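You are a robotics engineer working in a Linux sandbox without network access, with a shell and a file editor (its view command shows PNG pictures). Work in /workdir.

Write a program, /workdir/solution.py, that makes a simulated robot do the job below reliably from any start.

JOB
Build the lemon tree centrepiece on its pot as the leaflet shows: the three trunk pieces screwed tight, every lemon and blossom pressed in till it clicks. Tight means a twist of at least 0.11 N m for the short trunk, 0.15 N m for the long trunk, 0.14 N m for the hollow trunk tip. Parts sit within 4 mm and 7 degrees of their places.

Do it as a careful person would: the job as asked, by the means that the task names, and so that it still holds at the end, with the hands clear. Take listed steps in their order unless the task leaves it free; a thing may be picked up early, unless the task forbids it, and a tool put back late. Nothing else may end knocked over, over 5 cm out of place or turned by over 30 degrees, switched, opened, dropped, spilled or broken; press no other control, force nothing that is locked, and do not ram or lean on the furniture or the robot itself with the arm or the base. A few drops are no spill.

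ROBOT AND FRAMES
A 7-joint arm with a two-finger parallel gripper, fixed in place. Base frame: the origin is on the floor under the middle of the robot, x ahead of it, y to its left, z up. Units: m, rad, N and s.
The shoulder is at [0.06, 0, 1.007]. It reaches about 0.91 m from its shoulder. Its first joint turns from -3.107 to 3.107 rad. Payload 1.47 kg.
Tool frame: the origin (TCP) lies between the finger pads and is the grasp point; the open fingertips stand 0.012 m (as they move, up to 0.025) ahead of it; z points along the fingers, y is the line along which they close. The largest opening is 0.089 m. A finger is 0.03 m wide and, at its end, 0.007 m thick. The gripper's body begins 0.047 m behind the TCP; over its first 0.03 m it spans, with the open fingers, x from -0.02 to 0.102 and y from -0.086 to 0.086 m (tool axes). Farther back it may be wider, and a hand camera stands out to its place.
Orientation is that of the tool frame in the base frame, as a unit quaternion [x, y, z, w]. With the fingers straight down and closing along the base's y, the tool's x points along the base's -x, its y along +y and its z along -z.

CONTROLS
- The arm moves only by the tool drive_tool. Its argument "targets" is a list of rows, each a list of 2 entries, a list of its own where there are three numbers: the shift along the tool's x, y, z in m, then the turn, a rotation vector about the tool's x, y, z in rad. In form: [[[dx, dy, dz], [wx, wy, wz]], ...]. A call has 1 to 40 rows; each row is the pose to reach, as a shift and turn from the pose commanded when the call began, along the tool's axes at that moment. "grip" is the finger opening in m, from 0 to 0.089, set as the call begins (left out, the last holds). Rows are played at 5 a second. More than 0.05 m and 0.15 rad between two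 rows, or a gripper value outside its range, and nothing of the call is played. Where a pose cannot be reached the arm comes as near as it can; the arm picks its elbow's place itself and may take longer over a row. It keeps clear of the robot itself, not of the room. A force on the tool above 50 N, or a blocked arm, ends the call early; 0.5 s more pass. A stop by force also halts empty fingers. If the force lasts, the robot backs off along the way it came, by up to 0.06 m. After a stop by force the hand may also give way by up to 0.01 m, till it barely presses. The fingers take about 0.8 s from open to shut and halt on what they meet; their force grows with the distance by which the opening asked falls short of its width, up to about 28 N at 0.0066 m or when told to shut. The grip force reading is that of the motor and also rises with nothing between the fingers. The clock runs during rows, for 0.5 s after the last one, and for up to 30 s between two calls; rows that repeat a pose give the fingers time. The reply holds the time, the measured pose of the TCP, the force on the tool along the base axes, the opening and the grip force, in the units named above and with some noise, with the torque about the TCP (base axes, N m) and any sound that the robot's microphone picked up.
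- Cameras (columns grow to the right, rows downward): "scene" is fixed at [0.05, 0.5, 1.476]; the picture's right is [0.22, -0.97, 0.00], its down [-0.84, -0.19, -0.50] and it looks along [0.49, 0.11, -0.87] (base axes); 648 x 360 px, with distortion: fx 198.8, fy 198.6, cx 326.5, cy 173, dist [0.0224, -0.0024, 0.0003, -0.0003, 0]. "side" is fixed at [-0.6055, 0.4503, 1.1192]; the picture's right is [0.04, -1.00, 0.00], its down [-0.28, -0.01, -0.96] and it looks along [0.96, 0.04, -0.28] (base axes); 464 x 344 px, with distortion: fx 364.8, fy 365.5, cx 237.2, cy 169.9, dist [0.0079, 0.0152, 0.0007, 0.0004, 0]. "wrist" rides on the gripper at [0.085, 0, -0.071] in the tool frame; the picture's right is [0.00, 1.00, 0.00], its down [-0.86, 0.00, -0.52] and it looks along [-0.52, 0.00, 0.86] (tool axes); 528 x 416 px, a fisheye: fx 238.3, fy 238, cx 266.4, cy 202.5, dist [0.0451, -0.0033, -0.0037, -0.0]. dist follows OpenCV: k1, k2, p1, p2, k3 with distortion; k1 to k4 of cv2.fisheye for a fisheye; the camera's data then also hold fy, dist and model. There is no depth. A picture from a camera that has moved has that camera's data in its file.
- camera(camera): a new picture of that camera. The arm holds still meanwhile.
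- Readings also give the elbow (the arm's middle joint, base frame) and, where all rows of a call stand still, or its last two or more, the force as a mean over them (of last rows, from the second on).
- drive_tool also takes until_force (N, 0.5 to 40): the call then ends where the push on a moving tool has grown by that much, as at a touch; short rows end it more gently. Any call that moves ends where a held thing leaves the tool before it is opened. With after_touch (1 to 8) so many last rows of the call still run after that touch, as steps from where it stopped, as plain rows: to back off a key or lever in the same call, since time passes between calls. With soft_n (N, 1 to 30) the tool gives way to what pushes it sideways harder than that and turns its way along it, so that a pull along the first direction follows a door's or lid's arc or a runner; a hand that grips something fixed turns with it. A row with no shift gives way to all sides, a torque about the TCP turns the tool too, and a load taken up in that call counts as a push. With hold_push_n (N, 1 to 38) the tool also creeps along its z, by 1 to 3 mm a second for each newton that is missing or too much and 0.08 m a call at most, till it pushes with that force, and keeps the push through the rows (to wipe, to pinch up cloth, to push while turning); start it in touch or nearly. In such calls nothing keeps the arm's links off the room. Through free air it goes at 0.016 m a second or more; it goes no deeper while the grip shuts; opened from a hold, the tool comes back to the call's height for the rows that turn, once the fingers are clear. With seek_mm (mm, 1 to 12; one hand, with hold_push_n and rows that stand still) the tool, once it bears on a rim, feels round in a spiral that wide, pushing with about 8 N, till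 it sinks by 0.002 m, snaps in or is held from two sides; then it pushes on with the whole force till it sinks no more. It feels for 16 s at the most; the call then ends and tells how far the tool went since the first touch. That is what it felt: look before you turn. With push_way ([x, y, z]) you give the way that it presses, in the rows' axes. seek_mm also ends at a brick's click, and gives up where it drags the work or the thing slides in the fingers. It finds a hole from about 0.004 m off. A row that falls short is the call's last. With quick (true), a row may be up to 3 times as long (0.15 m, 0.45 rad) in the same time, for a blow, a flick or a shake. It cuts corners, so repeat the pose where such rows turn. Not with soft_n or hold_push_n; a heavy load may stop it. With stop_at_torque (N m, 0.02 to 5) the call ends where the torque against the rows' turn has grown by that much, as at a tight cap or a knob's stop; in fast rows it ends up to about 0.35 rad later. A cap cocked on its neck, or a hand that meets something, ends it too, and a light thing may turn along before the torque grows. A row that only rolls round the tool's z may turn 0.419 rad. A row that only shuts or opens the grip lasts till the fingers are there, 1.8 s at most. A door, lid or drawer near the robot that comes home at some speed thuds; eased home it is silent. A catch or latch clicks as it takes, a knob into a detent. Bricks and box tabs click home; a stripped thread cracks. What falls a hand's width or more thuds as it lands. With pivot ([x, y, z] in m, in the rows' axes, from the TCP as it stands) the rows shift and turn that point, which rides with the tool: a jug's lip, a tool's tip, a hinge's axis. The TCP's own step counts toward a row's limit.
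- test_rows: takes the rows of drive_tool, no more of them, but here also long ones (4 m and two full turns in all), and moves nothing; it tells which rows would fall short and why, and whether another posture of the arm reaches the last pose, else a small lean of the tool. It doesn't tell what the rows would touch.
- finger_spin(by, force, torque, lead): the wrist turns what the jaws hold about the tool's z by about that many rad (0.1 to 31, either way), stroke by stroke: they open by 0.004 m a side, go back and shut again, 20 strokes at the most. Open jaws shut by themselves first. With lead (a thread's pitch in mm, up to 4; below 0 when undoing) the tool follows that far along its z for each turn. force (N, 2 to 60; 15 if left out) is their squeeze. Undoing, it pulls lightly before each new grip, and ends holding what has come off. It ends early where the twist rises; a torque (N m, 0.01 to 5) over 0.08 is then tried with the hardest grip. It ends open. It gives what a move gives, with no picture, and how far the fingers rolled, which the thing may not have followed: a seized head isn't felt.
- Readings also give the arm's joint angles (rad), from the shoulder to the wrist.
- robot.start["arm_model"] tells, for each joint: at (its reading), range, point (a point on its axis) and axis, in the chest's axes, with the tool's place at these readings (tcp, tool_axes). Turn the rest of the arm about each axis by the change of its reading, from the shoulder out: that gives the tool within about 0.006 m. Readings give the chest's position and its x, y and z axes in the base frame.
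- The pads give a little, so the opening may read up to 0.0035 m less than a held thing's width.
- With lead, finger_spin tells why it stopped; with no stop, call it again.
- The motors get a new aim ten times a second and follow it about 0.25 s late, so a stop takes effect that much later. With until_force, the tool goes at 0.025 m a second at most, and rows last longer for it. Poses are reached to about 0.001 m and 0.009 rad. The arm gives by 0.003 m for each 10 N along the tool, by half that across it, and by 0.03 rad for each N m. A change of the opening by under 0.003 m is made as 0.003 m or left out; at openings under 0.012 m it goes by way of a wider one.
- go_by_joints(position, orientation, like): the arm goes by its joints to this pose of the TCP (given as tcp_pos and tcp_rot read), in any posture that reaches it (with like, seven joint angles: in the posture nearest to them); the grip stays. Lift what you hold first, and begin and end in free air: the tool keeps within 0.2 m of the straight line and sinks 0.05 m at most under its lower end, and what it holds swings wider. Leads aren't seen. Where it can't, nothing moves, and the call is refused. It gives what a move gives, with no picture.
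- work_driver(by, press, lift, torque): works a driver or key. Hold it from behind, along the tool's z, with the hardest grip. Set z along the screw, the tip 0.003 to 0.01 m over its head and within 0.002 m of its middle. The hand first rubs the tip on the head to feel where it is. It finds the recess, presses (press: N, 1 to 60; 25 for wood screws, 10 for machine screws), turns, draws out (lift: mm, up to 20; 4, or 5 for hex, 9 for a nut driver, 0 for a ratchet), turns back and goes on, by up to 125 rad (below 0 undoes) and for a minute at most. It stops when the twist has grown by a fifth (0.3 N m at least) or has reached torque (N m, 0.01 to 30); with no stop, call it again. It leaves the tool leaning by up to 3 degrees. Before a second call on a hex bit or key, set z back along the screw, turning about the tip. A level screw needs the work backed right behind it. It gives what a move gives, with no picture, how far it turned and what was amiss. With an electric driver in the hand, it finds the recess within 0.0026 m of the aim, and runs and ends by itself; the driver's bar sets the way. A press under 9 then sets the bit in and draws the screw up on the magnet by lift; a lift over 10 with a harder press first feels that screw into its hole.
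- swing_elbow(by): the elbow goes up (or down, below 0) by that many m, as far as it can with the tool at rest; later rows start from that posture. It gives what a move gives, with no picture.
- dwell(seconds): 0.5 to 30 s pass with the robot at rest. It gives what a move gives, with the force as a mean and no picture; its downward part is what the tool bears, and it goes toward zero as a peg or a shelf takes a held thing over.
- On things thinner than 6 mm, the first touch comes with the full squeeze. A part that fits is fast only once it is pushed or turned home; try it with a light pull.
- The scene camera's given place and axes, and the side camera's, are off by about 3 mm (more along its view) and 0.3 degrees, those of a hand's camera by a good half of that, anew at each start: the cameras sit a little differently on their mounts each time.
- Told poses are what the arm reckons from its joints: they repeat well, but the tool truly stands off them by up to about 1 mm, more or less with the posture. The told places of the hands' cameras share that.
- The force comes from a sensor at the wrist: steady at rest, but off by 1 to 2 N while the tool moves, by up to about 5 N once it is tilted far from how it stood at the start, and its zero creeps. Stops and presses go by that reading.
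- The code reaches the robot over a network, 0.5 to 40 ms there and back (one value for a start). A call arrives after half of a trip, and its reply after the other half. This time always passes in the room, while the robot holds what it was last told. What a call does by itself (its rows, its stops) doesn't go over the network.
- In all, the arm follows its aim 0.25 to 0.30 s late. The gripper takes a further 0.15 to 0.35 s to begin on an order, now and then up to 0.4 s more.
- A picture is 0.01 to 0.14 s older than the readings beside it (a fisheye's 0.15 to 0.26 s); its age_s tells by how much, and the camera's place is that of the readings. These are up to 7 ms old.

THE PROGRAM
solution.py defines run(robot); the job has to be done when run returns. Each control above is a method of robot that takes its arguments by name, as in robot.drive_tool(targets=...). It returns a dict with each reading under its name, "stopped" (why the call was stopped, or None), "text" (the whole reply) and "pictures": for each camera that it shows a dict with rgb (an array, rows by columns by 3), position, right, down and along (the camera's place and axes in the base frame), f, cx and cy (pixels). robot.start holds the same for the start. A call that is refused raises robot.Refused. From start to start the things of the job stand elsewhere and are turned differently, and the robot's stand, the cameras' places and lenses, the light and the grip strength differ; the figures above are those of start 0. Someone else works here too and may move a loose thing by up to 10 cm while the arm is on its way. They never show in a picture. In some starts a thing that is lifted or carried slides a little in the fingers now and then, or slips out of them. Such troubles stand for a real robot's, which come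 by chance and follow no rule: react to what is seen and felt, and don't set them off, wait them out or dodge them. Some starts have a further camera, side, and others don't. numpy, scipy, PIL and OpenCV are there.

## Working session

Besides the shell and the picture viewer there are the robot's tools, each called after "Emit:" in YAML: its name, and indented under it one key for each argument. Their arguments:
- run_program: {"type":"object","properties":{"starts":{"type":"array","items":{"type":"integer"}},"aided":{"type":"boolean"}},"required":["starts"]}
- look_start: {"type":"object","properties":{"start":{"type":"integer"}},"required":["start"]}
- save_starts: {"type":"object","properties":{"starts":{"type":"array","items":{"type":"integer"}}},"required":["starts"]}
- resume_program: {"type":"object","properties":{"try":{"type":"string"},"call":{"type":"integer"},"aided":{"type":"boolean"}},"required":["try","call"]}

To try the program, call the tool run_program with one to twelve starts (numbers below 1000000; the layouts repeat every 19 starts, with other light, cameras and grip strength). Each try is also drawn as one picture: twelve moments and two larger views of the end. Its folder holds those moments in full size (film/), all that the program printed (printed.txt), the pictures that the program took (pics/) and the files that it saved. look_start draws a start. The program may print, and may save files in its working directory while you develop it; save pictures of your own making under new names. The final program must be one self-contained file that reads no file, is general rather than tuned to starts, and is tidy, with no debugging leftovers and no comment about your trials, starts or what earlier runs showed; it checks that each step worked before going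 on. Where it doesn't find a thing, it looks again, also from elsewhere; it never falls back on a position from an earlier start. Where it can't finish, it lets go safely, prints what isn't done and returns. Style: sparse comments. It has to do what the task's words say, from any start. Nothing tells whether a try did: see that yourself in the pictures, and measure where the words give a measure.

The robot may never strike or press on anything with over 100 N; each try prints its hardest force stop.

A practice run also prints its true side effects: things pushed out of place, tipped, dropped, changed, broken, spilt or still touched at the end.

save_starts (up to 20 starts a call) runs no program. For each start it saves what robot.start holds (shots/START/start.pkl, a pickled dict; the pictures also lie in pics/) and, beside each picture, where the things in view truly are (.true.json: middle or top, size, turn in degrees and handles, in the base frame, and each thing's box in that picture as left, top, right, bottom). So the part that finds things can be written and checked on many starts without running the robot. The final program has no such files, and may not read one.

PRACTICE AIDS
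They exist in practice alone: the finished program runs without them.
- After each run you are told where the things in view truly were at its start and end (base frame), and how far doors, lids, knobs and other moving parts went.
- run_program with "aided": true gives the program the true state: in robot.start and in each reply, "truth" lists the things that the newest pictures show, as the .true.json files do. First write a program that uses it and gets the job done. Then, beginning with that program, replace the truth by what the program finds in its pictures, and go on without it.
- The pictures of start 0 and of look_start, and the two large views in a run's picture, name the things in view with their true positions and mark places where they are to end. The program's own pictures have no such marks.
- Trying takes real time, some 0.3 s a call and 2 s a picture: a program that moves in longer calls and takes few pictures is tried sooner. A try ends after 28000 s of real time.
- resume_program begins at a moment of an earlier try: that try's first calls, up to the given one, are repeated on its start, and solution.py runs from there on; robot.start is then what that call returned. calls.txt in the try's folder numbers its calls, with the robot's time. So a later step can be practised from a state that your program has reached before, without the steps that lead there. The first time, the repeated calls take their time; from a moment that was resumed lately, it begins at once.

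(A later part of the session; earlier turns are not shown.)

```bash
cd /workdir; cat src/g_build.py src/h_plan.py
```

```text
# ---------------------------------------------------------------- the scene

KIT = [SHORT_TRUNK, LARGE_WREATH, LONG_TRUNK] + [LEMON] * 7 + [BLOSSOM] * 4 + [SMALL_WREATH, TRUNK_TIP, LEAFY_LEMON]


class Scene:
    """What stands where, and the moves and looks that find it out."""

    def __init__(self, robot):
        self.hand = Hand(robot)
        self.fixed, self.loose, self.built = np.zeros((0, 3)), [], []
        self.held = self.origin = self.table = self.leaflet = self.front = None
        self.surveys = 0

    def cloud(self, without=None):
        return np.concatenate([self.fixed] + [p.points for p in self.loose + self.built if p is not without])

    def missing(self):
        kinds = list(KIT)
        for part in self.built[1:]:
            kinds.remove(part.kind)
        return kinds

    def reach(self, p, R):
        """Goes to a pose if there is a free way to it."""
        hand, step = self.hand, 0.025 if self.held else 0.045
        routes = journey(self.cloud(), (hand.p, hand.R), hand.joints, (p, R), hand.width, self.held)
        for *poses, end in routes:
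            if not hand.is_at(*poses[0], 0.004):
                hand.slide(poses[0][0] - hand.p, step)
            if not hand.is_at(*poses[-1], 0.012):
                hand.follow(poses[1:], step)
            try:
                hand.jump(*poses[-1])
            except Refusal:
                hand.follow(poses[-1:], step)
            if not hand.is_at(*end, 0.003):
                hand.slide(end[0] - hand.p, min(step, 0.03))
        return bool(routes)

    def travel(self, *poses):
        if not any(self.reach(*pose) for pose in poses):
            raise Trouble("there is no free way")

    def look_from(self, poses):
        return [self.hand.look() for pose in poses if self.reach(*pose)]

    @staticmethod
    def outlook(direction, radius, z, turn, tilt=0.0):
        return np.r_[(SHOULDER + radius * level(direction))[:2], z], orientation(direction + turn, tilt)

    def find_pot(self):
        hand, views = self.hand, []
        for radius, directions in ((0.38, (-0.7, 0, 0.7)), (0.45, (1.2, 0.35, -0.35, -1.2))):
            for direction in directions:
                hand.jump(*self.outlook(direction, radius, 1.05, 2.9))
                views.append(hand.look())
            colour = table_colour(views, TABLE_TINT, [0.16, 0.12, 0.08, 0.05, 0.03])
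            hand.tint = TABLE_TINT if colour is None else colour / colour[0]
            for view in views:
                view.classify(hand.tint)
            chart = Chart(views, (0.4, 0), 0.7, 0.005)
            for foot, _ in chart.peaks(chart.standing(POT), 0.4, 0.1):
                return Part(POT, foot)
        raise Trouble("the pot was not found")

    def calibrate_on(self, pot):
        hand, views, ahead = self.hand, [], heading(pot.base)
        poses = [(pot.at(0.27), turn, 0) for turn in (2.6, 0.5, -1.6)]
        poses += [(pot.at(0.16), turn, 0) for turn in (-2.6, -0.9, 0.9, 2.6)]
        poses += [(pot.at(0.2) + 0.07 * side * level(ahead + np.pi / 2), 2.6, 0) for side in (-1, 1)]
        poses += [(pot.at(0.2) - 0.07 * level(ahead), 0, 0.3)]
        for p, turn, tilt in poses:
            hand.jump(p, orientation(ahead + turn, tilt))
            views.append(hand.look())
        hand.mount, pot = calibrate(pot, views, hand.mount)
        note("mount", mm(hand.mount), pot.base)  # DEV
        self.built = [pot]

    def look_round(self, point):
        turns = [orientation(heading(point) + turn) for turn in (2.1, 0, -2.1)]
        return self.look_from([(within_reach(point, R)[0], R) for R in turns])

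    def survey(self):
        """Finds the tree and the parts that are still to be built in."""
        pot, self.surveys = self.built[0], self.surveys + 1
        ahead = heading(pot.base) + 0.14 * (self.surveys % 3 - 1)
        views = self.look_from([self.outlook(ahead + a, 0.38, 1.05, 2.9) for a in (1.1, 0.55, 0, -0.55, -1.1)]
                               + [self.outlook(ahead + a, 0.58, 1.07, 0, 0.3) for a in (-0.8, -0.27, 0.27, 0.8)])
        if len(views) < 3:
            raise Trouble("the table cannot be overlooked")
        self.follow_tree(views)
        further = [self.outlook(ahead + a, 0.5, 1.06, 1.5 * np.sign(a)) for a in (0.9, 0.4, -0.4, -0.9)]
        wanted, examined, earlier = self.missing(), [], self.loose
        for _ in range(5):
            chart = Chart([v.past(self.built) for v in views], pot.base, 0.72, 0.003)
            if self.table is None:
                self.table = chart.table_top()
                foot, self.front = Chart(views, pot.base, 0.7, 0.005).leaflet(ahead)
                self.leaflet = leaflet_points(foot, self.front)
                self.fixed = np.r_[self.leaflet, fence_points(self.table), chart.trays(chart.within(self.table))]
            self.loose = identify(chart, chart.within(self.table) & ~chart.within(self.leaflet), wanted)
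            note("round", len(views), len(self.loose), len(wanted), [(p.kind.name, mm(p.base), round(p.match, 2)) for p in self.loose if not p.upright])  # DEV
            count = len(views)
            if len(self.loose) < len(wanted):
                views, further = views + self.look_from(further), []
            for part in self.loose:
                tried = self.origin and apart(part.middle, self.origin.middle) < 0.03
                doubtful = tried or not part.upright or part.match < 0.2
                if doubtful and len(examined) < 6 and all(apart(part.middle, p) > 0.015 for p in examined):
                    examined.append(part.middle)
                    views += self.look_round(part.middle + 0.11 * UP)
            if len(views) == count:
                break
        # The trunk tip's ends look alike: it is taken to point as it did.
        self.loose = [p.end_for_end() if any(p.kind is q.kind is TRUNK_TIP and p.axis @ q.axis < -0.3 for q in earlier)
                      else p for p in self.loose]
        for part in self.loose: note("found", part.kind.name, part.base, "%.2f" % part.match, "" if part.upright else part.axis)  # DEV

    def follow_tree(self, views):
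        """Moves the tree to where these views show its green top, if that is clearly elsewhere."""
        base = self.built[0].base
        height, radius = (0.114, 0.086) if len(self.built) > 2 else (0.069, 0.0616)
        chart = Chart(views, base, 0.24)
        score = chart.share("green", height, (radius - 0.014, radius - 0.002)) - chart.share(
            "green", height, (radius + 0.004, radius + 0.016))
        for foot, value in chart.peaks(score * (apart(chart.grid, base) < 0.13), 0.2, 1, 1):
            note("tree", mm(foot - base), value)  # DEV
            if apart(foot, base) > 0.012 and score[len(score) // 2, len(score) // 2] < 0.7 * value:
                self.shift_tree(foot - base)

    def shift_tree(self, shift):
        for part in self.built:
            part.base = part.base + shift * [1, 1, 0]

    def measure(self, part, views, spread):
        found = fit(part, views, spread)
        if found.match < 0.3 and part.kind.period:
            found = fit(turned_to_match(part, views), views, spread)
        note("measure", part.kind.name, mm(found.base - part.base), mm(rotvec(found.turn @ part.turn.T)), "%.2f" % found.match, found.base, versus(found, views[-1]))  # DEV
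        if found.match < (0.12 if part.kind is LEAFY_LEMON else 0.22):
            raise Trouble(f"the {part.kind.name} is not where it was")
        return found

    def measure_tree(self, part, views, doubt):
        """Measures a part of the tree anew, and moves the rest along with it."""
        above = [p for p in self.built if p.base[2] > part.base[2]]
        twist = 0.05 if doubt > 0.001 else 0.004
        found = self.measure(part, [v.past(above) for v in views],
                             [doubt, doubt, doubt / 2, doubt, doubt, twist * bool(part.kind.period)])
        self.shift_tree(found.base - part.base)
        part.base, part.turn = found.base, found.turn

    def look_at_tree(self):
        top = self.built[0].base * [1, 1, 0] + (max(p.points[:, 2].max() for p in self.built) + 0.06) * UP
        views = self.look_round(top)
        if not views:
            raise Trouble("the tree cannot be overlooked")
        return views

    def in_front(self, view, part):
        return [p for p in self.loose + self.built if p is not part and apart(p.base, part.base) < 0.25
                and np.linalg.norm(p.at(0.03) - view.eye) < np.linalg.norm(part.at(0.03) - view.eye)]

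    def check_neighbours(self, view, part):
        for other in self.loose:
            if other is not part and apart(other.base, part.base) < 0.2:
                if is_gone(other, view.past(self.in_front(view, other))):
                    raise Trouble(f"a {other.kind.name} has moved")

    def is_empty(self):
        return self.hand.width < (0.004 if is_askew(self.held) else self.held.kind.width - 0.008)

    def check_hold(self):
        if self.is_empty():
            kind, self.held = self.held.kind, None
            raise Trouble(f"the {kind.name} is not in the hand")

    def look_in_hand(self):
        """Takes a picture and follows a slide of the held part; returns the view past that part."""
        view = self.hand.look()
        self.check_hold()
        guess, close = self.held.carried(view.tcp, view.tool), view.limited_to(view.round_fingers)
        points, _, _, weights = trace(guess, close, 5)
        # A small turn in the grip shows only where the part's foot stands out from what lies behind it.
        turn = 0.03 if weights[points[:, 2] < STEM].sum() > 6 else 0.004
        firm = fit(guess, [close], [0.0003, 0.0003, 0.0003, turn, turn / 4, turn], view.tool, reaches=(5, 3, 2, 2))
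        slid = fit(guess, [close], [0.002, 0.0005, 0.003, turn, turn, 0.02], view.tool, reaches=(12, 7, 4, 2.5, 2))
        found = slid if slid.match > max(firm.match + 0.1, 0.35) else firm
        note("foot", weights[points[:, 2] < STEM].sum())  # DEV
        for f in (firm, slid): note("held", f is found, mm(f.seen_from(view.tcp, view.tool).base - self.held.base), mm(view.tool.T @ rotvec(f.turn @ guess.turn.T)), "%.2f" % f.match, versus(f, view))  # DEV
        self.held = found.seen_from(view.tcp, view.tool)
        return view.past([found])


# ---------------------------------------------------------------- choosing a grip

TILTS = (0, 0.15, -0.15, 0.3, -0.3, 0.42, -0.45, 0.52, 0.62, -0.6, 0.75, -0.75, 0.9, -0.9, 1.05, -1.05, 1.2, -1.2,
         1.35, -1.35, 1.57, -1.57)
LEANS = (0, 0.3, -0.3, -0.45, 0.6, -0.6, 0.85, 1.05, 1.2)
SPINS = np.arange(0, 2 * np.pi, np.pi / 12)
DETOURS = ((), ("lay",), ("stand",), ("lay", "stand"))
ROLLS = [side + roll for roll in (0, 0.22, -0.22, 0.42, -0.42) for side in (0, np.pi)]


@dataclass(eq=False)
class Seat:
    """Where a part's foot ends, on the part that bears it. entry: how far it slides in, or on, to get there."""
    kind: Kind
    bearer: Part
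    offset: np.ndarray
    entry: float
    turn: np.ndarray = field(default_factory=lambda: np.eye(3))

    @property
    def place(self):
        return Part(self.kind, self.bearer.base + self.bearer.turn @ self.offset, self.turn)


def socket_seats(kind, bearer, offsets):
    return [Seat(kind, bearer, s - SOCKET * UP, SOCKET, rot(bearing(bearer.turn @ s) * UP)) for s in offsets]


def table_seats(kind, cloud, table):
    """The freest spots on the table for standing a part down."""
    spots = np.array([SHOULDER + r * level(a) for r in np.arange(0.34, 0.67, 0.04) for a in np.arange(-2, 2, 0.06)])
    inside = np.array([cv2.pointPolygonTest(table, (float(x), float(y)), True) for x, y, _ in spots])
    room = np.minimum(cdist(spots[:, :2], cloud[::3, :2]).min(1), inside - 0.04).clip(max=0.13)
    room -= 0.05 * abs(apart(spots, SHOULDER) - 0.5)
    seats = []
    while room.max() > kind.radius + 0.005 and len(seats) < 3:
        spot = spots[room.argmax()]
        seats.append(Seat(kind, Part(kind, np.r_[spot[:2], TABLE]), np.zeros(3), 0.0))
        room[apart(spots, spot) < 0.1] = 0
    return seats


def beds(part, spots):
    """Ways to lay a part down on these spots; one that lies is only turned round the vertical."""
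    floor = TABLE + TRAY * (part.points[:, 2].min() > TABLE + TRAY / 2)
    if part.upright:
        part = Part(part.kind, (floor + part.kind.radius + part.kind.grip_depth) * UP, resting(level(0)))
    for spot, angle in product(spots, (2.6, -2.6, 1.9, -1.9, 1.0, -1.0)):
        turn = rot((heading(spot.bearer.base) + angle - bearing(part.axis)) * UP)
        offset = turn @ (part.base - np.r_[part.middle[:2], floor])
        yield Seat(part.kind, spot.bearer, offset, 0.0, turn @ part.turn)


def rated_grips(cloud, part, orientations):
    """The grips on a part with these orientations that the hand has room for: (ease, pose in the hand)."""
    kind, found = part.kind, []
    depths = [kind.grip_depth] if part.upright else (0.012, 0.008, 0.005)
    # Close over a surface, there may be room only for the lower corner of tilted pads.
    corners = [0.01] if kind in WREATHS else [0] if part.upright or kind in LEMONS else [0, 0.01]
    for R, depth, corner in product(orientations, depths, corners):
        held = grip_on(part, R, depth, -corner * np.clip(R[2, 0] / 0.3, -1, 1))
        if R[2, 2] < -0.35 and opening(held) < WIDEST:
            firmness = 1 if part.upright else (depth / 0.012) ** 1.5 * (1 - 20 * corner)
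            found.append((firmness * ease(cloud, part, held, opening(held)), held))
    return sorted((g for g in found if g[0] > 0), key=lambda g: -g[0])


def landing(cloud, held, seats):
    """The freest way to bring a held part to one of these seats: (ease, seat, spin)."""
    kind, options = held.kind, [(-1, None, 0)]
    # Spins count from the hand, so that one of them lies squarely between a socket's neighbours.
    spins = np.arange(0, 6.28, kind.period) if kind.period else SPINS - bearing(held.turn[1])
    width = opening(held) if is_askew(held) else kind.width + RELEASE_GAP
    for seat in seats:
        place = seat.place
        # Near seats suit more grips, so they are kept for last.
        favour = 1 + 3 * (apart(place.base, SHOULDER) - apart(seat.bearer.base, SHOULDER))
        options += [(favour * ease(cloud, spun(place, spin), held, width), seat, spin)
                    for spin in (spins if place.upright else [0, *spins[6::12]])]
    return max(options, key=lambda option: option[0])


def lean_of(part, held):
    return between(tool_pose(part, held)[1][:, 2], -UP)


def best_grip(cloud, part, seats):
    """The square grip that leaves the hand the most room both at a part and at a seat, or None."""
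    best, chosen = -np.inf, None
    for tilt in TILTS:
        # With the camera lowered, a pick's stem stays in sight.
        bonus = 0.25 * (part.kind in PICKS and tilt < 0)
        if best < 1.3 + bonus - abs(tilt):
            orientations = [part.turn @ orientation(spin, tilt) for spin in (SPINS if part.upright else ROLLS)]
            for first, held in rated_grips(cloud, part, orientations)[:1 if part.upright and not part.kind.period else 6]:
                second = landing(cloud, held, seats)[0]
                score = min(first, second) + 0.1 * (first + second) + bonus - max(abs(tilt), lean_of(part, held))
                if second > 0 and score > best:
                    best, chosen = score, held
    if chosen: note("plan", part.kind.name, part.base, "score %.2f" % best, "tilt %.2f" % np.arcsin(-chosen.axis[0]), "entry", seats[0].entry)  # DEV
    return chosen


def fetching_grip(cloud, part, spots, seats):
    """Any grip on a lying part, and a bed for it from which it can be brought to one of the seats; or None."""
    orientations = [orientation(bearing(part.axis) + spin, tilt) for spin in SPINS for tilt in LEANS]
    grips = sorted(rated_grips(cloud, part, orientations),
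                   key=lambda g: 0.5 * lean_of(part, g[1]) + 0.7 * abs(g[1].axis[1]) - g[0])
    for bed in beds(part, spots):
        held = next((held for _, held in grips[:12] if landing(cloud, held, [bed])[0] > 0.2), None)
        if held is not None and best_grip(cloud, bed.place, seats) is not None:
            return held, [bed]
    return None


def shoving_way(cloud, part, table):
    """How to shove a lying part into the open: its pose before the shut fingers and their shift; or None."""
    low = cloud[(apart(cloud, part.middle) < 0.2) & (cloud[:, 2] < part.points[:, 2].max())]

    def room(shift):
        end = part.middle + shift
        free = all(cdist(part.points[::3] + share * shift, low).min(initial=1.0) > 0.005 for share in (0.4, 0.7, 1))
        inside = cv2.pointPolygonTest(table, end[:2].tolist(), True)
        return free * min(apart(cloud, end).min(), inside - 0.07) - 0.1 * abs(apart(end, SHOULDER) - 0.5)

    for shift in sorted((s for s in 0.11 * level(SPINS) if room(s) > 0), key=room, reverse=True):
        behind = part.middle + (((part.points - part.middle) @ unit(shift)).min() - 0.022) * unit(shift)
        for tilt, side, skew in product(LEANS, (-0.5 * np.pi, 0.5 * np.pi), (0, -0.3, 0.3)):
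            R = orientation(bearing(shift) + side + skew, tilt)
            p = behind - (fingertip(0) - 0.008) * R[:, 2]
            p[2] = max(p[2], TABLE + 0.005 + 0.015 * abs(R[2, 0]) - fingertip(0) * R[2, 2])
            held = part.seen_from(p, R)
            if ease(np.r_[cloud, part.points], part, held, 0) > 0 and all(
                    ease(cloud, held.carried(p + share * shift, R), held, 0) > 0 for share in (0.25, 0.5, 0.75, 1)):
                return held, shift
    return None


def gets_shut_in(cloud, part, pot):
    """Whether the grown tree will keep the hand from a part."""
    crown = rod(0.065, 0.18, 0.27) if part.kind in LEMONS else rod(0.01, 0.18, 0.24)
    cloud = np.r_[cloud, pot.base + skin(rod(0.085, 0.1, 0.18) + crown, 0.01)]
    return not any(rated_grips(cloud, part, [orientation(spin, tilt) for spin in SPINS]) for tilt in TILTS[:11])


def first_leg(cloud, part, seats, spots, detours):
    """A grip on a part and where to bring it, on a way to the seats with the given detours; or None."""
    goal = spots if "stand" in detours else seats
    if "lay" in detours:
        return None if part.upright else fetching_grip(cloud, part, spots, goal)
    held = best_grip(cloud, part, goal)
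    return held and (held, goal)
```

```bash
cd /workdir; cat src/i_build.py; cat devtail.py; cat ed.py
```

```text
# ---------------------------------------------------------------- building

TIGHT = {SHORT_TRUNK: 0.11, LONG_TRUNK: 0.15, TRUNK_TIP: 0.14}
GIVE = 0.00055
ATTEMPTS = 14


def likeliest_hole(aim, touches):
    """Where a hole near the aim most likely lies, after these touches (foot, load) that missed it."""
    ticks = np.arange(-0.0045, 0.0046, 0.0001)
    spots = aim + np.stack(np.meshgrid(ticks, ticks, [0.0]), -1)
    feet, loads = map(np.array, zip(*touches))
    gaps = apart(spots, feet)
    # Close to the hole, a chamfer lets the foot sink a little and pushes it inward.
    chamfer = ramp(-gaps, -0.0016, -0.0005)
    rims = feet[:, 2] + 0.0009 * chamfer
    uneven = (rims - np.median(rims, -1, keepdims=True)) / 0.0002
    inward = (unit((spots - feet)[..., :2]) * loads[:, :2]).sum(-1) / np.maximum(loads[:, 2], 1.5)
    missed = 1 - 0.85 * np.exp(-(gaps / 0.0004) ** 4)
    odds = (missed * np.exp(chamfer * (5 * inward - 0.7 * chamfer)) / (1 + uneven ** 2)).prod(-1)
    off = apart(spots[:, :, 0], aim)
    odds *= np.exp(-0.5 * (off / 0.0008) ** 2) + 0.03 * np.exp(-off / 0.0012)
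    return spots.reshape(-1, 3)[ndimage.gaussian_filter(odds, 3).argmax()]


class Builder(Scene):
    def __init__(self, robot):
        super().__init__(robot)
        self.setbacks, self.tries, self.tip_reversed = 0, [], False

    def foot(self):
        return self.hand.p + self.hand.R @ self.held.base

    # -- picking

    def free_spots(self, kind, cloud):
        pot = self.built[0].base
        return table_seats(kind, np.r_[cloud, np.linspace(pot, pot + 0.3 * level(heading(pot)), 60)], self.table)

    def set_aside(self, parts):
        """The first of these parts that can be stood elsewhere, a grip on it and the spots for it; or None."""
        for part in parts:
            cloud = self.cloud(part)
            spots = self.free_spots(part.kind, cloud)
            if held := best_grip(cloud, part, spots):
                return part, held, spots
        return None

    def shunned(self, part):
        """Where the camera was in earlier grips on a part; keeping it away from there makes for another grip."""
        return [lens for middle, lens in self.tries if apart(middle, part.middle) < 0.03]

    def rank(self, detours, part):
        """Lying parts come first. Near the pot too little of them shows, so those are laid in the open if possible."""
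        screened = not part.upright and apart(part.middle, self.built[0].base) < 0.15
        return len(self.shunned(part)) + 2.5 * part.upright, screened and "lay" not in detours

    def plan(self, seats):
        """A part, a grip on it, and where to bring it: to these seats, or to a stopover."""
        kind, standing = seats[0].kind, [p for p in self.loose if p.upright]
        if kind is SHORT_TRUNK or kind is LONG_TRUNK:
            later = [p for p in standing if p.kind not in KIT[:3]]
            if move := self.set_aside(p for p in later if gets_shut_in(self.cloud(p), p, self.built[0])):
                return move
        parts = sorted((p for p in self.loose if p.kind is kind), key=lambda p: apart(p.base, SHOULDER))
        parts = parts[len(seats) - 1::-1] + parts[len(seats):]
        for detours, part in sorted(product(DETOURS, parts), key=lambda way: self.rank(*way)):
            cloud = np.vstack([self.cloud(part)] + self.shunned(part))
            spots = self.free_spots(kind, cloud)
            goal = list(beds(part, spots)) if self.tip_reversed and part.upright else seats
            if leg := first_leg(cloud, part, goal, spots, detours):
                note("detours", detours)  # DEV
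                return part, *leg
        untried, self.tries = [p for p in parts if not self.shunned(p)], []
        if move := self.set_aside(other for reach, part, other in product((0.07, 0.14), parts, standing)
                                  if other is not part and apart(other.points, part.middle).min() < reach):
            return move
        for part in untried:
            if not part.upright and (way := shoving_way(self.cloud(part), part, self.table)):
                self.shove(part, *way)
                raise Trouble(f"the {kind.name} lay shut in")
        raise Trouble(f"no {kind.name} can be reached" if parts else f"no {kind.name} was found")

    def shove(self, part, held, shift):
        hand, (p, R) = self.hand, tool_pose(part, held)
        note("shove", part.middle, shift, R[:, 2])  # DEV
        hand.grip(0)
        self.travel((p - 0.06 * R[:, 2], R))
        if not hand.go(p, step=0.005, until_force=4):
            hand.shift(shift, step=0.003, until_force=4)
        hand.slide(-0.06 * R[:, 2], 0.012)

    def pick(self, part, held, wary):
        hand, kind, guess, views = self.hand, part.kind, copy(part), []
        lean = 0.0 if part.upright else 0.06
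        spread = [0.004, 0.004, 0.002, lean, lean, 2 * lean + 0.05 * bool(kind.period)]

        def look_again():
            view = hand.look()
            if not views and wary:
                self.check_neighbours(view, part)
            views.append(view.past(self.in_front(view, part)))
            self.measure(part, views[-1:], spread)
            found = self.measure(guess, views, spread)
            part.base, part.turn = found.base, found.turn if part.upright else resting(found.axis)

        hand.grip(opening(held))
        p, R = tool_pose(part, held)
        self.origin, self.tries = part, self.tries + [(part.middle, p + R @ LENS)]
        way, overhead = way_in(part, R), -(R @ LENS) * [1, 1, 0]
        self.travel(*[(p + 0.06 * way + rise * UP + share * overhead, R)
                      for rise in (0.04, 0.09, 0.01) for share in (0.75, 0.35, 0)])
        look_again()
        p, R = tool_pose(part, held)
        gap = max(0.035, ((part.points - p - 0.025 * R[:, 2]) @ way).max() + 0.012)
        self.travel(*[(p + s * way, R) for s in (gap, 0.06, 0.7 * gap)])
        look_again()
        middle = held.at(kind.grip_height)
        hand.steer(middle, part.at(kind.grip_height) + (hand.p - p) @ way * way, 0.001)
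        hand.steer(middle, part.at(kind.grip_height), 0.0006)
        look_again()
        hand.steer(middle, part.at(kind.grip_height))
        self.held, self.setbacks = part.seen_from(hand.p, hand.R), 0
        self.loose.remove(part)
        hand.grip(0)
        self.check_hold()
        hand.slide((0.035 if part.upright else 0.06) * way, 0.012)
        self.look_in_hand()

    # -- placing

    def bear_down(self, zero, force, floor, step=0.002):
        """Lowers the held part until it bears with this force, clicks or reaches the floor; gives way sideways."""
        hand, clicks = self.hand, self.hand.clicks
        for _ in range(40):
            load = hand.force - zero
            if load[2] >= force or self.foot()[2] <= floor or hand.clicks > clicks:
                break
            aside = 0.0002 * (load - np.clip(load, -0.7, 0.7)) * [1, 1, 0]
            down = min(step, GIVE * (force - load[2]) + 0.0004) if load[2] > 1 else step
            if hand.shift(aside - down * UP, rest=2):
                raise Trouble("the hand was stopped as it pushed")
        return hand.force[2] - zero[2]

    def unload(self, zero):
        for _ in range(4):
            load = self.hand.force - zero
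            if np.linalg.norm(load) < 1.5:
                return
            self.hand.shift(load * [0.0002, 0.0002, 0.85 * GIVE], step=0.004, rest=2)

    def approach(self, seat, spin):
        """Brings the held part just over its seat, measuring both on the way."""
        hand, views = self.hand, []
        for stops in [((0.04, 0.3), (0.04, 0), (0.07, 0), (0.1, 0))] + 3 * [((0.015, 0),)]:
            p, R = tool_pose(spun(seat.place, spin), self.held)
            if len(views) > 1 and np.linalg.norm(rotvec(R @ hand.R.T)) < 0.025:
                return
            overhead = -(R @ LENS) * [1, 1, 0]
            self.travel(*[(p + (seat.entry + rise) * UP + share * overhead, R) for rise, share in stops])
            views.append(self.look_in_hand())
            if seat.entry and seat.kind not in WREATHS and unit(views[-1].eye - seat.place.at(seat.entry))[2] > 0.45:
                with suppress(Trouble):
                    self.measure_tree(seat.bearer, views, 0.001)
            if len(views) > 1 and seat.entry == SOCKET:
                # From this low, the green stem shows against the socket's ring.
                hand.steer(self.held.base, seat.place.at(SOCKET + 0.0035), 0.001)
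                self.look_in_hand()

    def feel_in(self, seat):
        """Tries the likeliest spots with light touches until the held part enters; returns the force at rest."""
        hand, aim = self.hand, seat.place.base + seat.entry * UP
        rim, touches = aim[2], []
        for _ in range(60 if self.setbacks else 24):
            spot, rise = (likeliest_hole(aim, touches), 0.0012) if touches else (aim, 0.003)
            hand.steer(self.held.base, np.r_[spot[:2], rim + rise])
            zero = hand.force
            self.bear_down(zero, 1.5, rim - 0.005, 0.0015)
            self.check_hold()
            note("peck", len(touches), mm(self.foot() - aim), hand.force - zero)  # DEV
            if self.foot()[2] < rim - 0.0044:
                return zero
            touches.append((self.foot(), hand.force - zero))
            rim = max(foot[2] for foot, _ in touches)
            hand.slide(0.003 * UP)
        raise Trouble(f"the {seat.kind.name} does not go in")

    def let_go(self, zero):
        self.unload(zero)
        width, self.held = max(self.hand.width, self.held.kind.width), None
        self.hand.grip(width + RELEASE_GAP)

    def put_down(self, spots=()):
        """Sets the held part on one of these spots, on a free one, or back where it was; a setback passes one over."""
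        hand, kind, cloud, origin = self.hand, self.held.kind, self.cloud(), self.origin
        free = self.free_spots(kind, cloud)
        choices = [spots, [] if origin.upright else beds(origin, free), [] if is_askew(self.held) else free]
        landings = [way[1:] for way in (landing(cloud, self.held, seats) for seats in choices) if way[0] > 0]
        landings.append((Seat(kind, origin, np.zeros(3), 0.0, origin.turn), 0))
        seat, spin = landings[max(self.setbacks - 2, 0) % len(landings)]
        part, width = spun(seat.place, spin), opening(self.held)
        self.approach(seat, spin)
        hand.steer(self.held.base, part.base + 0.005 * UP, 0.002)
        zero = hand.force
        self.bear_down(zero, 1.5, part.base[2] - 0.012, 0.0015)
        part.base = np.r_[self.foot()[:2], part.base[2]]
        if self.tip_reversed and kind is TRUNK_TIP and not part.upright:
            part, self.tip_reversed = part.end_for_end(), False
        self.loose.append(part)
        self.let_go(zero)
        hand.grip(width)
        hand.slide(0.06 * UP, 0.012)

    def place(self, seats):
        """Puts the held part into one of these seats and returns that; puts it down if this grip will not do."""
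        hand, kind = self.hand, self.held.kind
        room, seat, spin = landing(self.cloud(), self.held, seats)
        if room <= 0 or is_askew(self.held) or kind is not seat.kind:
            return self.put_down()
        self.approach(seat, spin)
        clicks, floor = hand.clicks, seat.place.base[2]
        zero = self.feel_in(seat)
        if kind in WREATHS:
            hand.shift((floor + 0.004 - self.foot()[2]) * UP, step=0.0015, rest=2, until_force=3)
        load = self.bear_down(zero, 4, floor - 0.006) if hand.clicks == clicks else 4
        note("down", mm(self.foot() - seat.place.base), load)  # DEV
        self.check_hold()
        if load < 2 or self.foot()[2] > floor + 0.009:
            raise Trouble(f"the {kind.name} does not come to its seat")
        self.tip_reversed = kind is TRUNK_TIP and self.foot()[2] < floor + 0.3 * THREAD
        if self.tip_reversed:
            raise Trouble("the trunk tip meets no thread, so it is upside down")
        if kind in PICKS and hand.clicks == clicks:
            astray = apart(self.foot(), seat.place.base) > 0.003
            self.bear_down(zero, 26, floor - 0.006)
            note("pressed", mm(self.foot() - seat.place.base), hand.force - zero, hand.clicks - clicks)  # DEV
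            if astray and hand.clicks == clicks:
                raise Trouble(f"the {kind.name} has missed its socket")
        part = Part(kind, seat.place.base, hand.R @ self.held.turn if kind.period else np.eye(3))
        part.fast = kind in WREATHS or (kind in PICKS and hand.clicks > clicks)
        self.built.append(part)
        if kind in TRUNKS:
            self.unload(zero)
            part.base = np.r_[self.foot()[:2], floor]
        self.let_go(zero)
        return seat

    # -- fastening

    def come_over(self, part, grips, width, height):
        """Brings the upright hand to a height over its freest grip on a part that is built in; returns that grip."""
        cloud = self.cloud(part)
        held = max(grips, key=lambda held: ease(cloud, part, held, width))
        p, R = tool_pose(part, held)
        self.hand.slide(0.05 * UP, 0.012)
        self.hand.grip(width)
        self.travel((p + height * UP, R))
        return held

    def screw_tight(self, part):
        hand, kind = self.hand, part.kind
        upright = grip_on(part, orientation(0), kind.grip_depth)
        offset = hand.p + hand.R @ upright.base - part.base
        if between(hand.R[:, 2], -UP) > 0.03 or np.abs(offset - THREAD * UP).max() > 0.004:
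            self.come_over(part, [spun(upright, spin) for spin in SPINS], kind.width + PICK_GAP, 0.06)
        hand.steer(upright.base, part.base + THREAD * UP, 0.0005)
        R = rot(max(hand.joints[6] - 2.0, 0) * UP) @ hand.R
        left = 2 * np.pi * THREAD / PITCH + 9
        while left > 0.5:
            stopped = hand.call("finger_spin", by=min(left, 31.0), force=15.0, torque=0.12, lead=1000 * PITCH)
            left -= np.inf if stopped else max(hand.reading["fingers rolled"], 3)
        # The pads slip round the trunk's flats, so the twist comes in waves.
        peak = 0.0
        for _ in range(3):
            hand.go(hand.p, R, rest=1)
            zero = hand.twist
            hand.grip(0)
            for _ in range(24):
                hand.shift(np.zeros(3), turn=-0.037 * UP, rest=2)
                peak = max(peak, hand.twist - zero)
                if peak > 0.25:
                    break
            note("twists", np.round([_, peak], 2))  # DEV
            hand.grip(kind.width + RELEASE_GAP)
            if peak > 0.23:
                return
        if peak < TIGHT[kind] + 0.03:
            raise Trouble(f"the {kind.name} does not come tight")

    def press_home(self, part):
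        """Presses on a part's top with the shut fingers until it clicks."""
        hand, top = self.hand, max(shape.points[:, 2].max() for shape in part.kind.shapes)
        turn = orientation(0).T
        under = Part(part.kind, (fingertip(0) + top) * UP, turn)
        held = self.come_over(part, [spun(under, spin) for spin in SPINS], 0.0, 0.035)
        self.held, clicks = held, hand.clicks
        try:
            hand.steer(held.base, part.base + 0.009 * UP, 0.001)
            zero = hand.force
            self.bear_down(zero, 34, part.base[2] - 0.008)
            note("topped", mm(self.foot() - part.base), hand.force - zero, hand.clicks - clicks)  # DEV
            self.unload(zero)
        finally:
            self.held = None
        if hand.clicks == clicks:
            raise Trouble(f"the {part.kind.name} does not click")

    def fasten(self, part):
        if not part.fast:
            (self.screw_tight if part.kind in TRUNKS else self.press_home)(part)
            part.fast = True
        self.hand.slide(0.06 * UP, 0.012)

    def inspect(self):
        """Measures the tree's topmost wreath and its top anew."""
        views, frame = self.look_at_tree(), [p for p in self.built if p.kind not in PICKS]
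        for part in frame[-2:]:
            if part.kind in WREATHS or part is frame[-1]:
                self.measure_tree(part, views, 0.002)

    # -- the job

    def recover(self):
        """Backs off after a setback and, unless it tries once more with what it holds, takes stock again."""
        hand = self.hand
        self.setbacks += 1
        if self.held is not None:
            hand.call("dwell", seconds=1.0)
            if self.is_empty():
                self.held = None
        if hand.p[2] < 1.05:
            hand.shift(0.04 * UP, step=0.012)
        if self.held is not None and (self.setbacks > 1 or self.tip_reversed):
            self.put_down()
        if self.held is None:
            self.survey()
            self.inspect()

    def mount(self, seats):
        """Builds one part into one of these seats, and strikes that seat off."""
        seat, trouble = None, None
        for attempt in range(ATTEMPTS):
            try:
                if trouble:
                    trouble = None
                    self.recover()
                if seat is None:
                    if self.held is None:
                        part, held, goal = self.plan(seats)
                        self.pick(part, held, wary=attempt == 0)
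                        if goal is not seats:
                            self.put_down(goal)
                    if self.held is not None:
                        seat = self.place(seats)
                    if seat is None and not self.loose[-1].upright:
                        self.survey()
                if seat is not None:
                    self.fasten(self.built[-1])
                    if seat.kind not in PICKS:
                        self.inspect()
                    seats.remove(seat)
                    self.tries = [t for t in self.tries if any(apart(t[0], p.middle) < 0.03 for p in self.loose)]
                    return self.built[-1]
            except Trouble as error:
                trouble = error
                print("Setback:", trouble)
        raise trouble or Trouble(f"no grip brings the {seats[0].kind.name} to its seat")

    def fill(self, seats):
        return [self.mount(seats) for _ in range(len(seats))][-1]

    def build(self):
        self.calibrate_on(self.find_pot())
        self.survey()
        pot = self.built[0]
        short = self.fill([Seat(SHORT_TRUNK, pot, 0.07 * UP, 0.016)])
        large = self.fill([Seat(LARGE_WREATH, short, 0.032 * UP, STUD, rot(self.front * UP))])
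        long = self.fill([Seat(LONG_TRUNK, large, HUB * UP, 0.016)])
        self.fill(socket_seats(LEMON, large, LOWER_SOCKETS))
        self.fill(socket_seats(BLOSSOM, large, BLOSSOM_SOCKETS))
        facing = self.front + np.pi + wrap(bearing(large.turn[:, 0]) - self.front, np.pi / 2)
        small = self.fill([Seat(SMALL_WREATH, long, 0.06 * UP, STUD, rot(facing * UP))])
        tip = self.fill([Seat(TRUNK_TIP, small, HUB * UP, 0.016)])
        self.fill(socket_seats(LEMON, small, UPPER_SOCKETS))
        self.fill([Seat(LEAFY_LEMON, tip, (0.046 - SOCKET) * UP, SOCKET)])

    def withdraw(self):
        """Puts down what is still held and takes the hand clear."""
        hand = self.hand
        if self.held is not None:
            self.put_down()
        if hand.p[2] < 1.15:
            hand.slide(0.05 * UP, 0.012)
        hand.grip(WIDEST)
        if self.built:
            ahead = heading(self.built[0].base)
            self.travel(*[self.outlook(ahead + turn, 0.38, 1.2, 0) for turn in (0.8, -0.8)])


def run(robot):
    builder = Builder(robot)
    for step in builder.build, builder.withdraw:
        try:
            step()
        except Exception as trouble:
            note(traceback.format_exc())  # DEV
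            print("Stopped:", trouble)
    undone = [p.kind for p in builder.built[1:] if not p.fast] + builder.missing()
    print("Not done: " + ", ".join(kind.name for kind in undone) if undone else "The lemon tree is built.")


# ================= dev harness
import pickle, traceback, time
np.set_printoptions(precision=4, suppress=True, linewidth=220)
_log = open("log.txt", "w"); _meta = []; _state = {"n": 0, "truth": None}
def note(*a): _log.write("#%d " % _state["n"] + " ".join(map(str, a)) + "\n"); _log.flush()
def mm(v): return np.round(np.asarray(v) * 1e3, 1)
_print = print
def print(*a): note("PRINT", *a); _print(*a)
_KNOWN = ('time_s','tcp_pos','tcp_rot','force','ft_torque','width','grasp_force','joint angles','elbow','chest position','chest axes',"joints allow a turn about the tool's z of",'mean force','stopped')
class Spy:
    def __init__(s, robot): s.r = robot; s.start = robot.start; s.Refused = robot.Refused
    def __getattr__(s, name):
        def call(**k):
            try: r = getattr(s.r, name)(**k)
            except s.Refused as e: note("   REFUSED", name, e); raise
            _state["n"] += 1
            if name == "camera": _state["truth"] = r.get("truth"); return r
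            if name != "test_rows":
                extra = [l[:130] for l in r["text"].split("\n") if l.split(":")[0] not in _KNOWN]
                opts = {a: b for a, b in k.items() if a not in ("targets", "position", "orientation", "like", "seconds")}
                if name != "dwell" or extra:
                    note("  >", name[:5], *opts.values(), "t%.0f" % r["time_s"], mm(r["tcp_pos"]), "M" if "mean force" in r else "F", np.round(r.get("mean force", r["force"]), 1), "Tz", r["ft_torque"][2], "w", r["width"], (r["stopped"] or "")[:70], extra or "")
            return r
        return call
_look = Hand.look
def _spy_look(self, *a, **k):
    v = _look(self, *a, **k); v.n = _state["n"]; v.truth = _state["truth"]
    _meta.append((v.n, self.p, self.R, self.width, self.mount.copy(), self.tint, v.truth)); return v
Hand.look = _spy_look
_run = run
def run(robot):
    t0 = time.time()
    try: _run(Spy(robot))
    except BaseException: note(traceback.format_exc()); raise
    finally: pickle.dump(_meta, open("meta.pkl", "wb")); note("END real %.0f s" % (time.time() - t0))
_NAME = {LEMON:'lemon pick',BLOSSOM:'blossom pick',SHORT_TRUNK:'short trunk',LONG_TRUNK:'long trunk',TRUNK_TIP:'hollow trunk tip',LARGE_WREATH:'large leaf wreath',SMALL_WREATH:'small leaf wreath'}
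_MID = {LEMON:.037,BLOSSOM:.0255,SHORT_TRUNK:.039,LONG_TRUNK:.053,TRUNK_TIP:.023,LARGE_WREATH:.015,SMALL_WREATH:.015}
def versus(part, view):
    T = [t for t in (getattr(view, "truth", None) or []) if t["name"] == _NAME.get(part.kind)]
    if not T: return ""
    c = part.at(_MID[part.kind]); t = min(T, key=lambda t: np.linalg.norm(c - t["centre"]))
    return "| true-me %s tilt %s/%.1f" % (mm(t["centre"] - c), t.get("tilt"), np.degrees(between(part.axis, UP)))

# resume support: parts are taken as built from the truth; MOUNT/TINT known
def resume_with(mount, tint, pot_xy, seen, first=None):
    global _run
    def go(robot):
        robot.start["pictures"] = robot.camera(camera="wrist")["pictures"]
        b = Builder(robot); b.hand.mount = np.array(mount); b.hand.tint = np.array(tint)
        c = np.r_[pot_xy, TABLE]; stack = [Part(POT, c)]
        for kind in [SHORT_TRUNK, LARGE_WREATH, LONG_TRUNK, LEMON, BLOSSOM, SMALL_WREATH, TRUNK_TIP, LEMON]:
            low = sum(p.kind is LEMON for p in stack) == 0
            for name, centre, yaw in seen:
                if name == _NAME[kind] and (kind is not LEMON or (centre[2] < .92) == low):
                    stack.append(Part(kind, np.array(centre) - _MID[kind] * UP, rot(np.radians(yaw) * UP), fast=True))
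        b.built = list(stack); todo = stack[1:]
        b.find_pot = lambda: None; b.calibrate_on = lambda pot: None
        mount0 = b.mount
        def fake(seats):
            if todo:
                p = todo.pop(0); seats.remove(min(seats, key=lambda s: apart(s.place.base, p.base))); return p
            return mount0(seats)
        b.mount = fake
        if first: first(b)
        try: b.build(); b.withdraw(); print("built")
        except Trouble as t: print("Not done:", t)
    _run = go
def sub(f,a,b,n=1):
    f='/workdir/src/'+f if not f.startswith('/') else f
    s=open(f).read(); assert s.count(a)>=1,(f,a); open(f,'w').write(s.replace(a,b,n))
def cut(f,a,b,new):
    f='/workdir/src/'+f if not f.startswith('/') else f
    s=open(f).read(); i=s.index(a); j=s.index(b,i) if b else len(s); open(f,'w').write(s[:i]+new+s[j:])
```

```bash
cd /workdir; cat mock.py; cat stress.py; ls runs | tail -12; grep -h "w 0.00[0-4]" runs/030_start9[3-9]/log.txt | awk '{for(i=1;i<=NF;i++) if($i=="w") print $(i+1)}' | sort | uniq -c
```

```text
"""Kinematic stand-in for the robot: tests planning and control flow without pictures."""
import sys,time,re,builtins
builtins.mm=lambda v:np.round(np.asarray(v)*1e3,1); builtins.versus=lambda *a:''
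import dv
from dv import *
G=dv.__dict__
class Robot:
    class Refused(Exception): pass
    def __init__(s):
        s.p=np.array([.52,-.05,1.03]); s.R=orientation(0); s.w=.0888; s.F=0; s.tz=0; s.n=0; s.q=posture(s.p,s.R); s.looks=0
        s.start=s.read(); s.start['pictures']={'wrist':dict(right=s.R[:,1],down=s.R[:,0],along=-s.R[:,2],position=s.p)}
    def read(s,text='',stopped=None,**k):
        s.n+=1; q=posture(s.p,s.R); s.q=s.q if q is None else q
        return {'tcp_pos':s.p.copy(),'tcp_rot':Rotation.from_matrix(s.R).as_quat(),'width':s.w,'force':[0,0,s.F],'ft_torque':[0,0,s.tz],'joint angles':s.q,'text':text,'stopped':stopped,**k}
    def go_by_joints(s,position,orientation,like): s.p=np.array(position); s.R=Rotation.from_quat(orientation).as_matrix(); s.F=0; return s.read()
    def dwell(s,seconds): return s.read()
    def finger_spin(s,**k): s.p[2]-=.005; return s.read(stopped='x',**{'fingers rolled':25})
    def drive_tool(s,targets,grip=None,**k):
        d,w=map(np.array,targets[-1]); s.p=s.p+s.R@d; s.R=s.R@rot(w); text=''
        s.tz=.3 if abs(w[2])>.02 and s.w<.001 else 0
        if grip is not None: s.w=grip if grip>0 or B.held is None else B.held.kind.width
        s.F=0
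        if B.held is not None and s.floor is not None:
            s.F=max(0,(s.floor-(s.p+s.R@B.held.base)[2])*1800)
            if s.F>8 and B.held.kind not in TRUNKS+WREATHS: text='heard: snap'
        return s.read(text)
    floor=None
def trial(scene,verbose=False):
    global B
    pot,leaf,front,table,trays,parts=scene
    robot=Robot(); B=Builder(robot); log=[]
    G['note']=lambda *a: log.append(' '.join(map(str,a))) if a[0]=='plan' else None
    def look(): robot.looks+=1; return V()
    class V:
        def __init__(s): s.tcp,s.tool,s.eye,s.round_fingers=robot.p,robot.R,robot.p,None
        def past(s,a): return s
        limited_to=past
    B.hand.look=look; G['fit']=lambda g,*a,**k:Part(g.kind,g.base,g.turn,.8); G['is_gone']=lambda *a:False; G['trace']=lambda *a:(np.zeros((1,3)),0,0,np.zeros(1))
    B.find_pot=lambda:None; B.calibrate_on=lambda p:None; B.survey=lambda:None
    B.built=[Part(POT,pot)]; B.front=front; B.table=table; B.fixed=np.r_[leaflet_points(leaf,front),fence_points(table),trays]; B.loose=[copy(p) for p in parts]
    ap=B.approach
    def approach(seat,spin): robot.floor=None; ap(seat,spin); robot.floor=seat.place.base[2]+THREAD*(seat.kind in TRUNKS and seat.entry>0)
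    B.approach=approach; lg=B.let_go
    def let_go(z): lg(z); robot.floor=None
    B.let_go=let_go; t=time.time()
    try: B.build(); res='ok'
    except Trouble as e: res='FAIL %s at %d'%(e,len(B.built))
    short=' '.join('%s%s/%s%s'%(l.split()[1][:2],*re.search(r'score (\S+) tilt (\S+)',l).groups(),'*' if l.endswith('entry 0.0') else '') for l in log)
    print(res,'calls',robot.n,'looks',robot.looks,'%.0fs'%(time.time()-t),short if verbose or res!='ok' else re.findall(r'\S+\*',short),flush=True)
def scene_of(run,rng=(40,66)):
    d=glob.glob('/workdir/runs/*'+run)[-1]; f='/tmp/scene_%s.pkl'%os.path.basename(d)
    if not os.path.exists(f):
        G['note']=lambda *a:None
        pot=np.array(re.search(r'mount .*\] \[(.*)\]',open(d+'/log.txt').read()).group(1).split(),float)
        import ev; vs=ev.scene(d,ev.surveys(d)[0])[0]; ch=Chart([v.past([Part(POT,pot)]) for v in vs],pot,.72,.003); T=ch.table_top()
        leaf,front=Chart(vs,pot,.7,.005).leaflet(heading(pot))
        pickle.dump((pot,leaf,front,T,ch.trays(ch.within(T)),[(p.kind.name,p.base,p.turn) for p in identify(ch,ch.within(T),KIT)]),open(f,'wb'))
    s=pickle.load(open(f,'rb')); return (*s[:5],[Part(KINDS[n],b,t) for n,b,t in s[5]])
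if __name__=='__main__':
    for run,sc in [(r,scene_of(r)) for r in sys.argv[1:]]: print(run,end=' '); trial(sc,True)
"""Random toppled parts at random stages, on the kinematic stand-in. stress.py first last"""
from mock import *
import mock
ORDER=[SHORT_TRUNK,LARGE_WREATH,LONG_TRUNK]+[LEMON]*4+[BLOSSOM]*4+[SMALL_WREATH,TRUNK_TIP]+[LEMON]*3+[LEAFY_LEMON]
SCENES=sorted(f[11:-4] for f in glob.glob('/tmp/scene_*.pkl'))
NEAR=int(os.environ.get('NEAR',0))
class Done(Exception): pass
class R2(Robot):
    events=None
    def go_by_joints(s,position,orientation,like):
        r=Robot.go_by_joints(s,position,orientation,like); s.q=np.array(like); r['joint angles']=s.q; return r
    def read(s,text='',stopped=None,**k):
        q=getattr(s,'q',None); r=Robot.read(s,text,stopped,**k); return r
    def drive_tool(s,targets,grip=None,**k):
        B=mock.B; q=s.q.copy(); cloud=B.cloud(B.origin if B.held is None else None)
        for d,w in targets[::-2][::-1]:
            p,R=s.p+s.R@d,s.R@rot(w); n=posture(p,R,q)
            if n is None: s.events.append('short@%s'%np.round(q,1)); break
            q=n
            if np.linalg.norm(targets[-1][0])>.02 and s.floor is None and B.built[-1].fast and (B.held is None or p[2]>.83):
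                if clearance(cloud,p,R,s.w,None)<=0: s.events.append('HIT%s'%np.round(p,3)); break
        return Robot.drive_tool(s,targets,grip,**k)
def case(seed,verbose=False):
    rng=np.random.default_rng(seed); name=SCENES[seed%len(SCENES)]; pot,leaf,front,table,trays,parts=scene_of(name)
    robot=R2(); robot.events=ev=[]; B=mock.B=Builder(robot); log=[]
    G['note']=lambda *a: log.append(' '.join(map(str,a))) if a[0] in('plan','detours') else None
    G['print']=lambda *a: ev.append(str(a[1])[:24])
    class V:
        def __init__(s): s.tcp,s.tool,s.eye,s.round_fingers=robot.p,robot.R,robot.p,None
        def past(s,a): return s
        limited_to=past
    B.hand.look=V; G['fit']=lambda g,*a,**k:Part(g.kind,g.base+(0 if B.held is not None or g.fast or g.base[2]>.8 else rng.normal(0,.001,3)*[1,1,.3]),g.turn,.8); G['is_gone']=lambda *a:False; G['trace']=lambda *a:(np.zeros((1,3)),0,0,np.zeros(1))
    B.find_pot=lambda:None; B.calibrate_on=lambda p:None; B.survey=lambda:[p.base.__setitem__(2,.751) for p in B.loose if p.kind is TRUNK_TIP and not p.upright and p.base[2]<.768]+[0] and B.travel(*[B.outlook(heading(pot)+a,.38,1.05,2.9) for a in (-1.1,1.1,0)])
    B.built=[Part(POT,pot,fast=True)]; B.front=front; B.table=table; B.fixed=np.r_[leaflet_points(leaf,front),fence_points(table),trays]; B.loose=[copy(p) for p in parts]
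    ap=B.approach; wrong=[1]*int(os.environ.get('WRONG',0))
    def approach(seat,spin): robot.floor=None; ap(seat,spin); robot.floor=seat.place.base[2]+THREAD*(seat.kind in TRUNKS and seat.entry>0 and not (seat.kind is TRUNK_TIP and wrong and wrong.pop()))
    B.approach=approach; lg=B.let_go
    def let_go(z): lg(z); robot.floor=None
    B.let_go=let_go
    sh=B.shove
    def shove(part,held,shift): ev.append('SHOVE'); robot.floor=0; sh(part,held,shift); robot.floor=None; part.base=part.base+.9*shift
    B.shove=shove
    stage=int(rng.choice([0,2,3,4,5,6,7,8,9,10,12,13,14,15,16,16])); stage=12 if wrong else stage; mount=B.mount; info={}
    def fake(seats):
        kind=seats[0].kind; k=len(B.built)-1
        parts=sorted((p for p in B.loose if p.kind is kind),key=lambda p:apart(p.base,SHOULDER)); part=parts[min(len(seats),len(parts))-1]
        if k<stage:
            seat=max(seats,key=lambda s:apart(s.place.base,SHOULDER)); seats.remove(seat); B.loose.remove(part); p=seat.place; p.fast=True; B.built.append(p); return p
        others=B.cloud(part); h,slope=kind.rests[rng.integers(len(kind.rests))]
        for _ in range(200):
            c=part.base+rng.uniform(.03,.13)*level(rng.uniform(0,6.3)); a=rng.uniform(0,6.3)
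            if NEAR:
                az=heading(pot)+np.pi+rng.normal(0,1.2); c=pot+rng.choice([rng.uniform(.07,.095),rng.uniform(.095,.15)])*level(az)
                if rng.random()<.6: a=az+rng.choice([-1,1])*np.pi/2+rng.normal(0,.25)
            floor=TABLE+TRAY*(len(trays)>0 and apart(trays,c).min()<.006)
            new=Part(kind,np.r_[c[:2],floor+h]-kind.middle*level(a),resting(level(a)*np.cos(slope)+np.sin(slope)*UP))
            near=others[(apart(others,c)<.1)&(others[:,2]>floor+.002)]
            if cv2.pointPolygonTest(table,(float(c[0]),float(c[1])),True)>.04 and cdist(near,new.points).min(initial=1)>(.0015 if NEAR else .004) and apart(new.points,pot).min()>.06 and (c-leaf)@level(front)<-.03: break
        if not os.environ.get('STAND'): part.base,part.turn=new.base,new.turn
        info.update(kind=kind.name,r=apart(c,SHOULDER),rel=wrap(a-heading(c)),gap=cdist(near,new.points).min(initial=1),tree=apart(c,pot),az=wrap(bearing(c-pot)-heading(pot)-np.pi),tan=abs(wrap(a-bearing(c-pot),np.pi)))
        while part in B.loose or any(not p.upright for p in B.loose):
            mount(seats)
            if not seats: break
        raise Done
    B.mount=fake; t=time.time()
    try: B.build()
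    except Done: res='ok'
    except Trouble as e: res='FAIL %s'%e
    if any(not p.upright for p in B.loose): res+=' LEFT'
    builtins.print(seed,name[-2:],'k%d'%stage,res,info['kind'][:5],'r%.2f rel%.1f gap%.3f tree%.3f az%.1f tan%.1f'%(info['r'],info['rel'],info['gap'],info['tree'],info['az'],info['tan']),'%.0fs'%(time.time()-t),[l[8:] for l in log if l.startswith('detours') and '()' not in l],re.findall(r'tilt (\S+)',' '.join(log))[-2:],ev[:6],flush=True)
    return B

if __name__=='__main__':
    for seed in range(int(sys.argv[1]),int(sys.argv[2])): case(seed)
029_start91
029_start92
030_start100
030_start101
030_start102
030_start93
030_start94
030_start95
030_start96
030_start97
030_start98
030_start99
```

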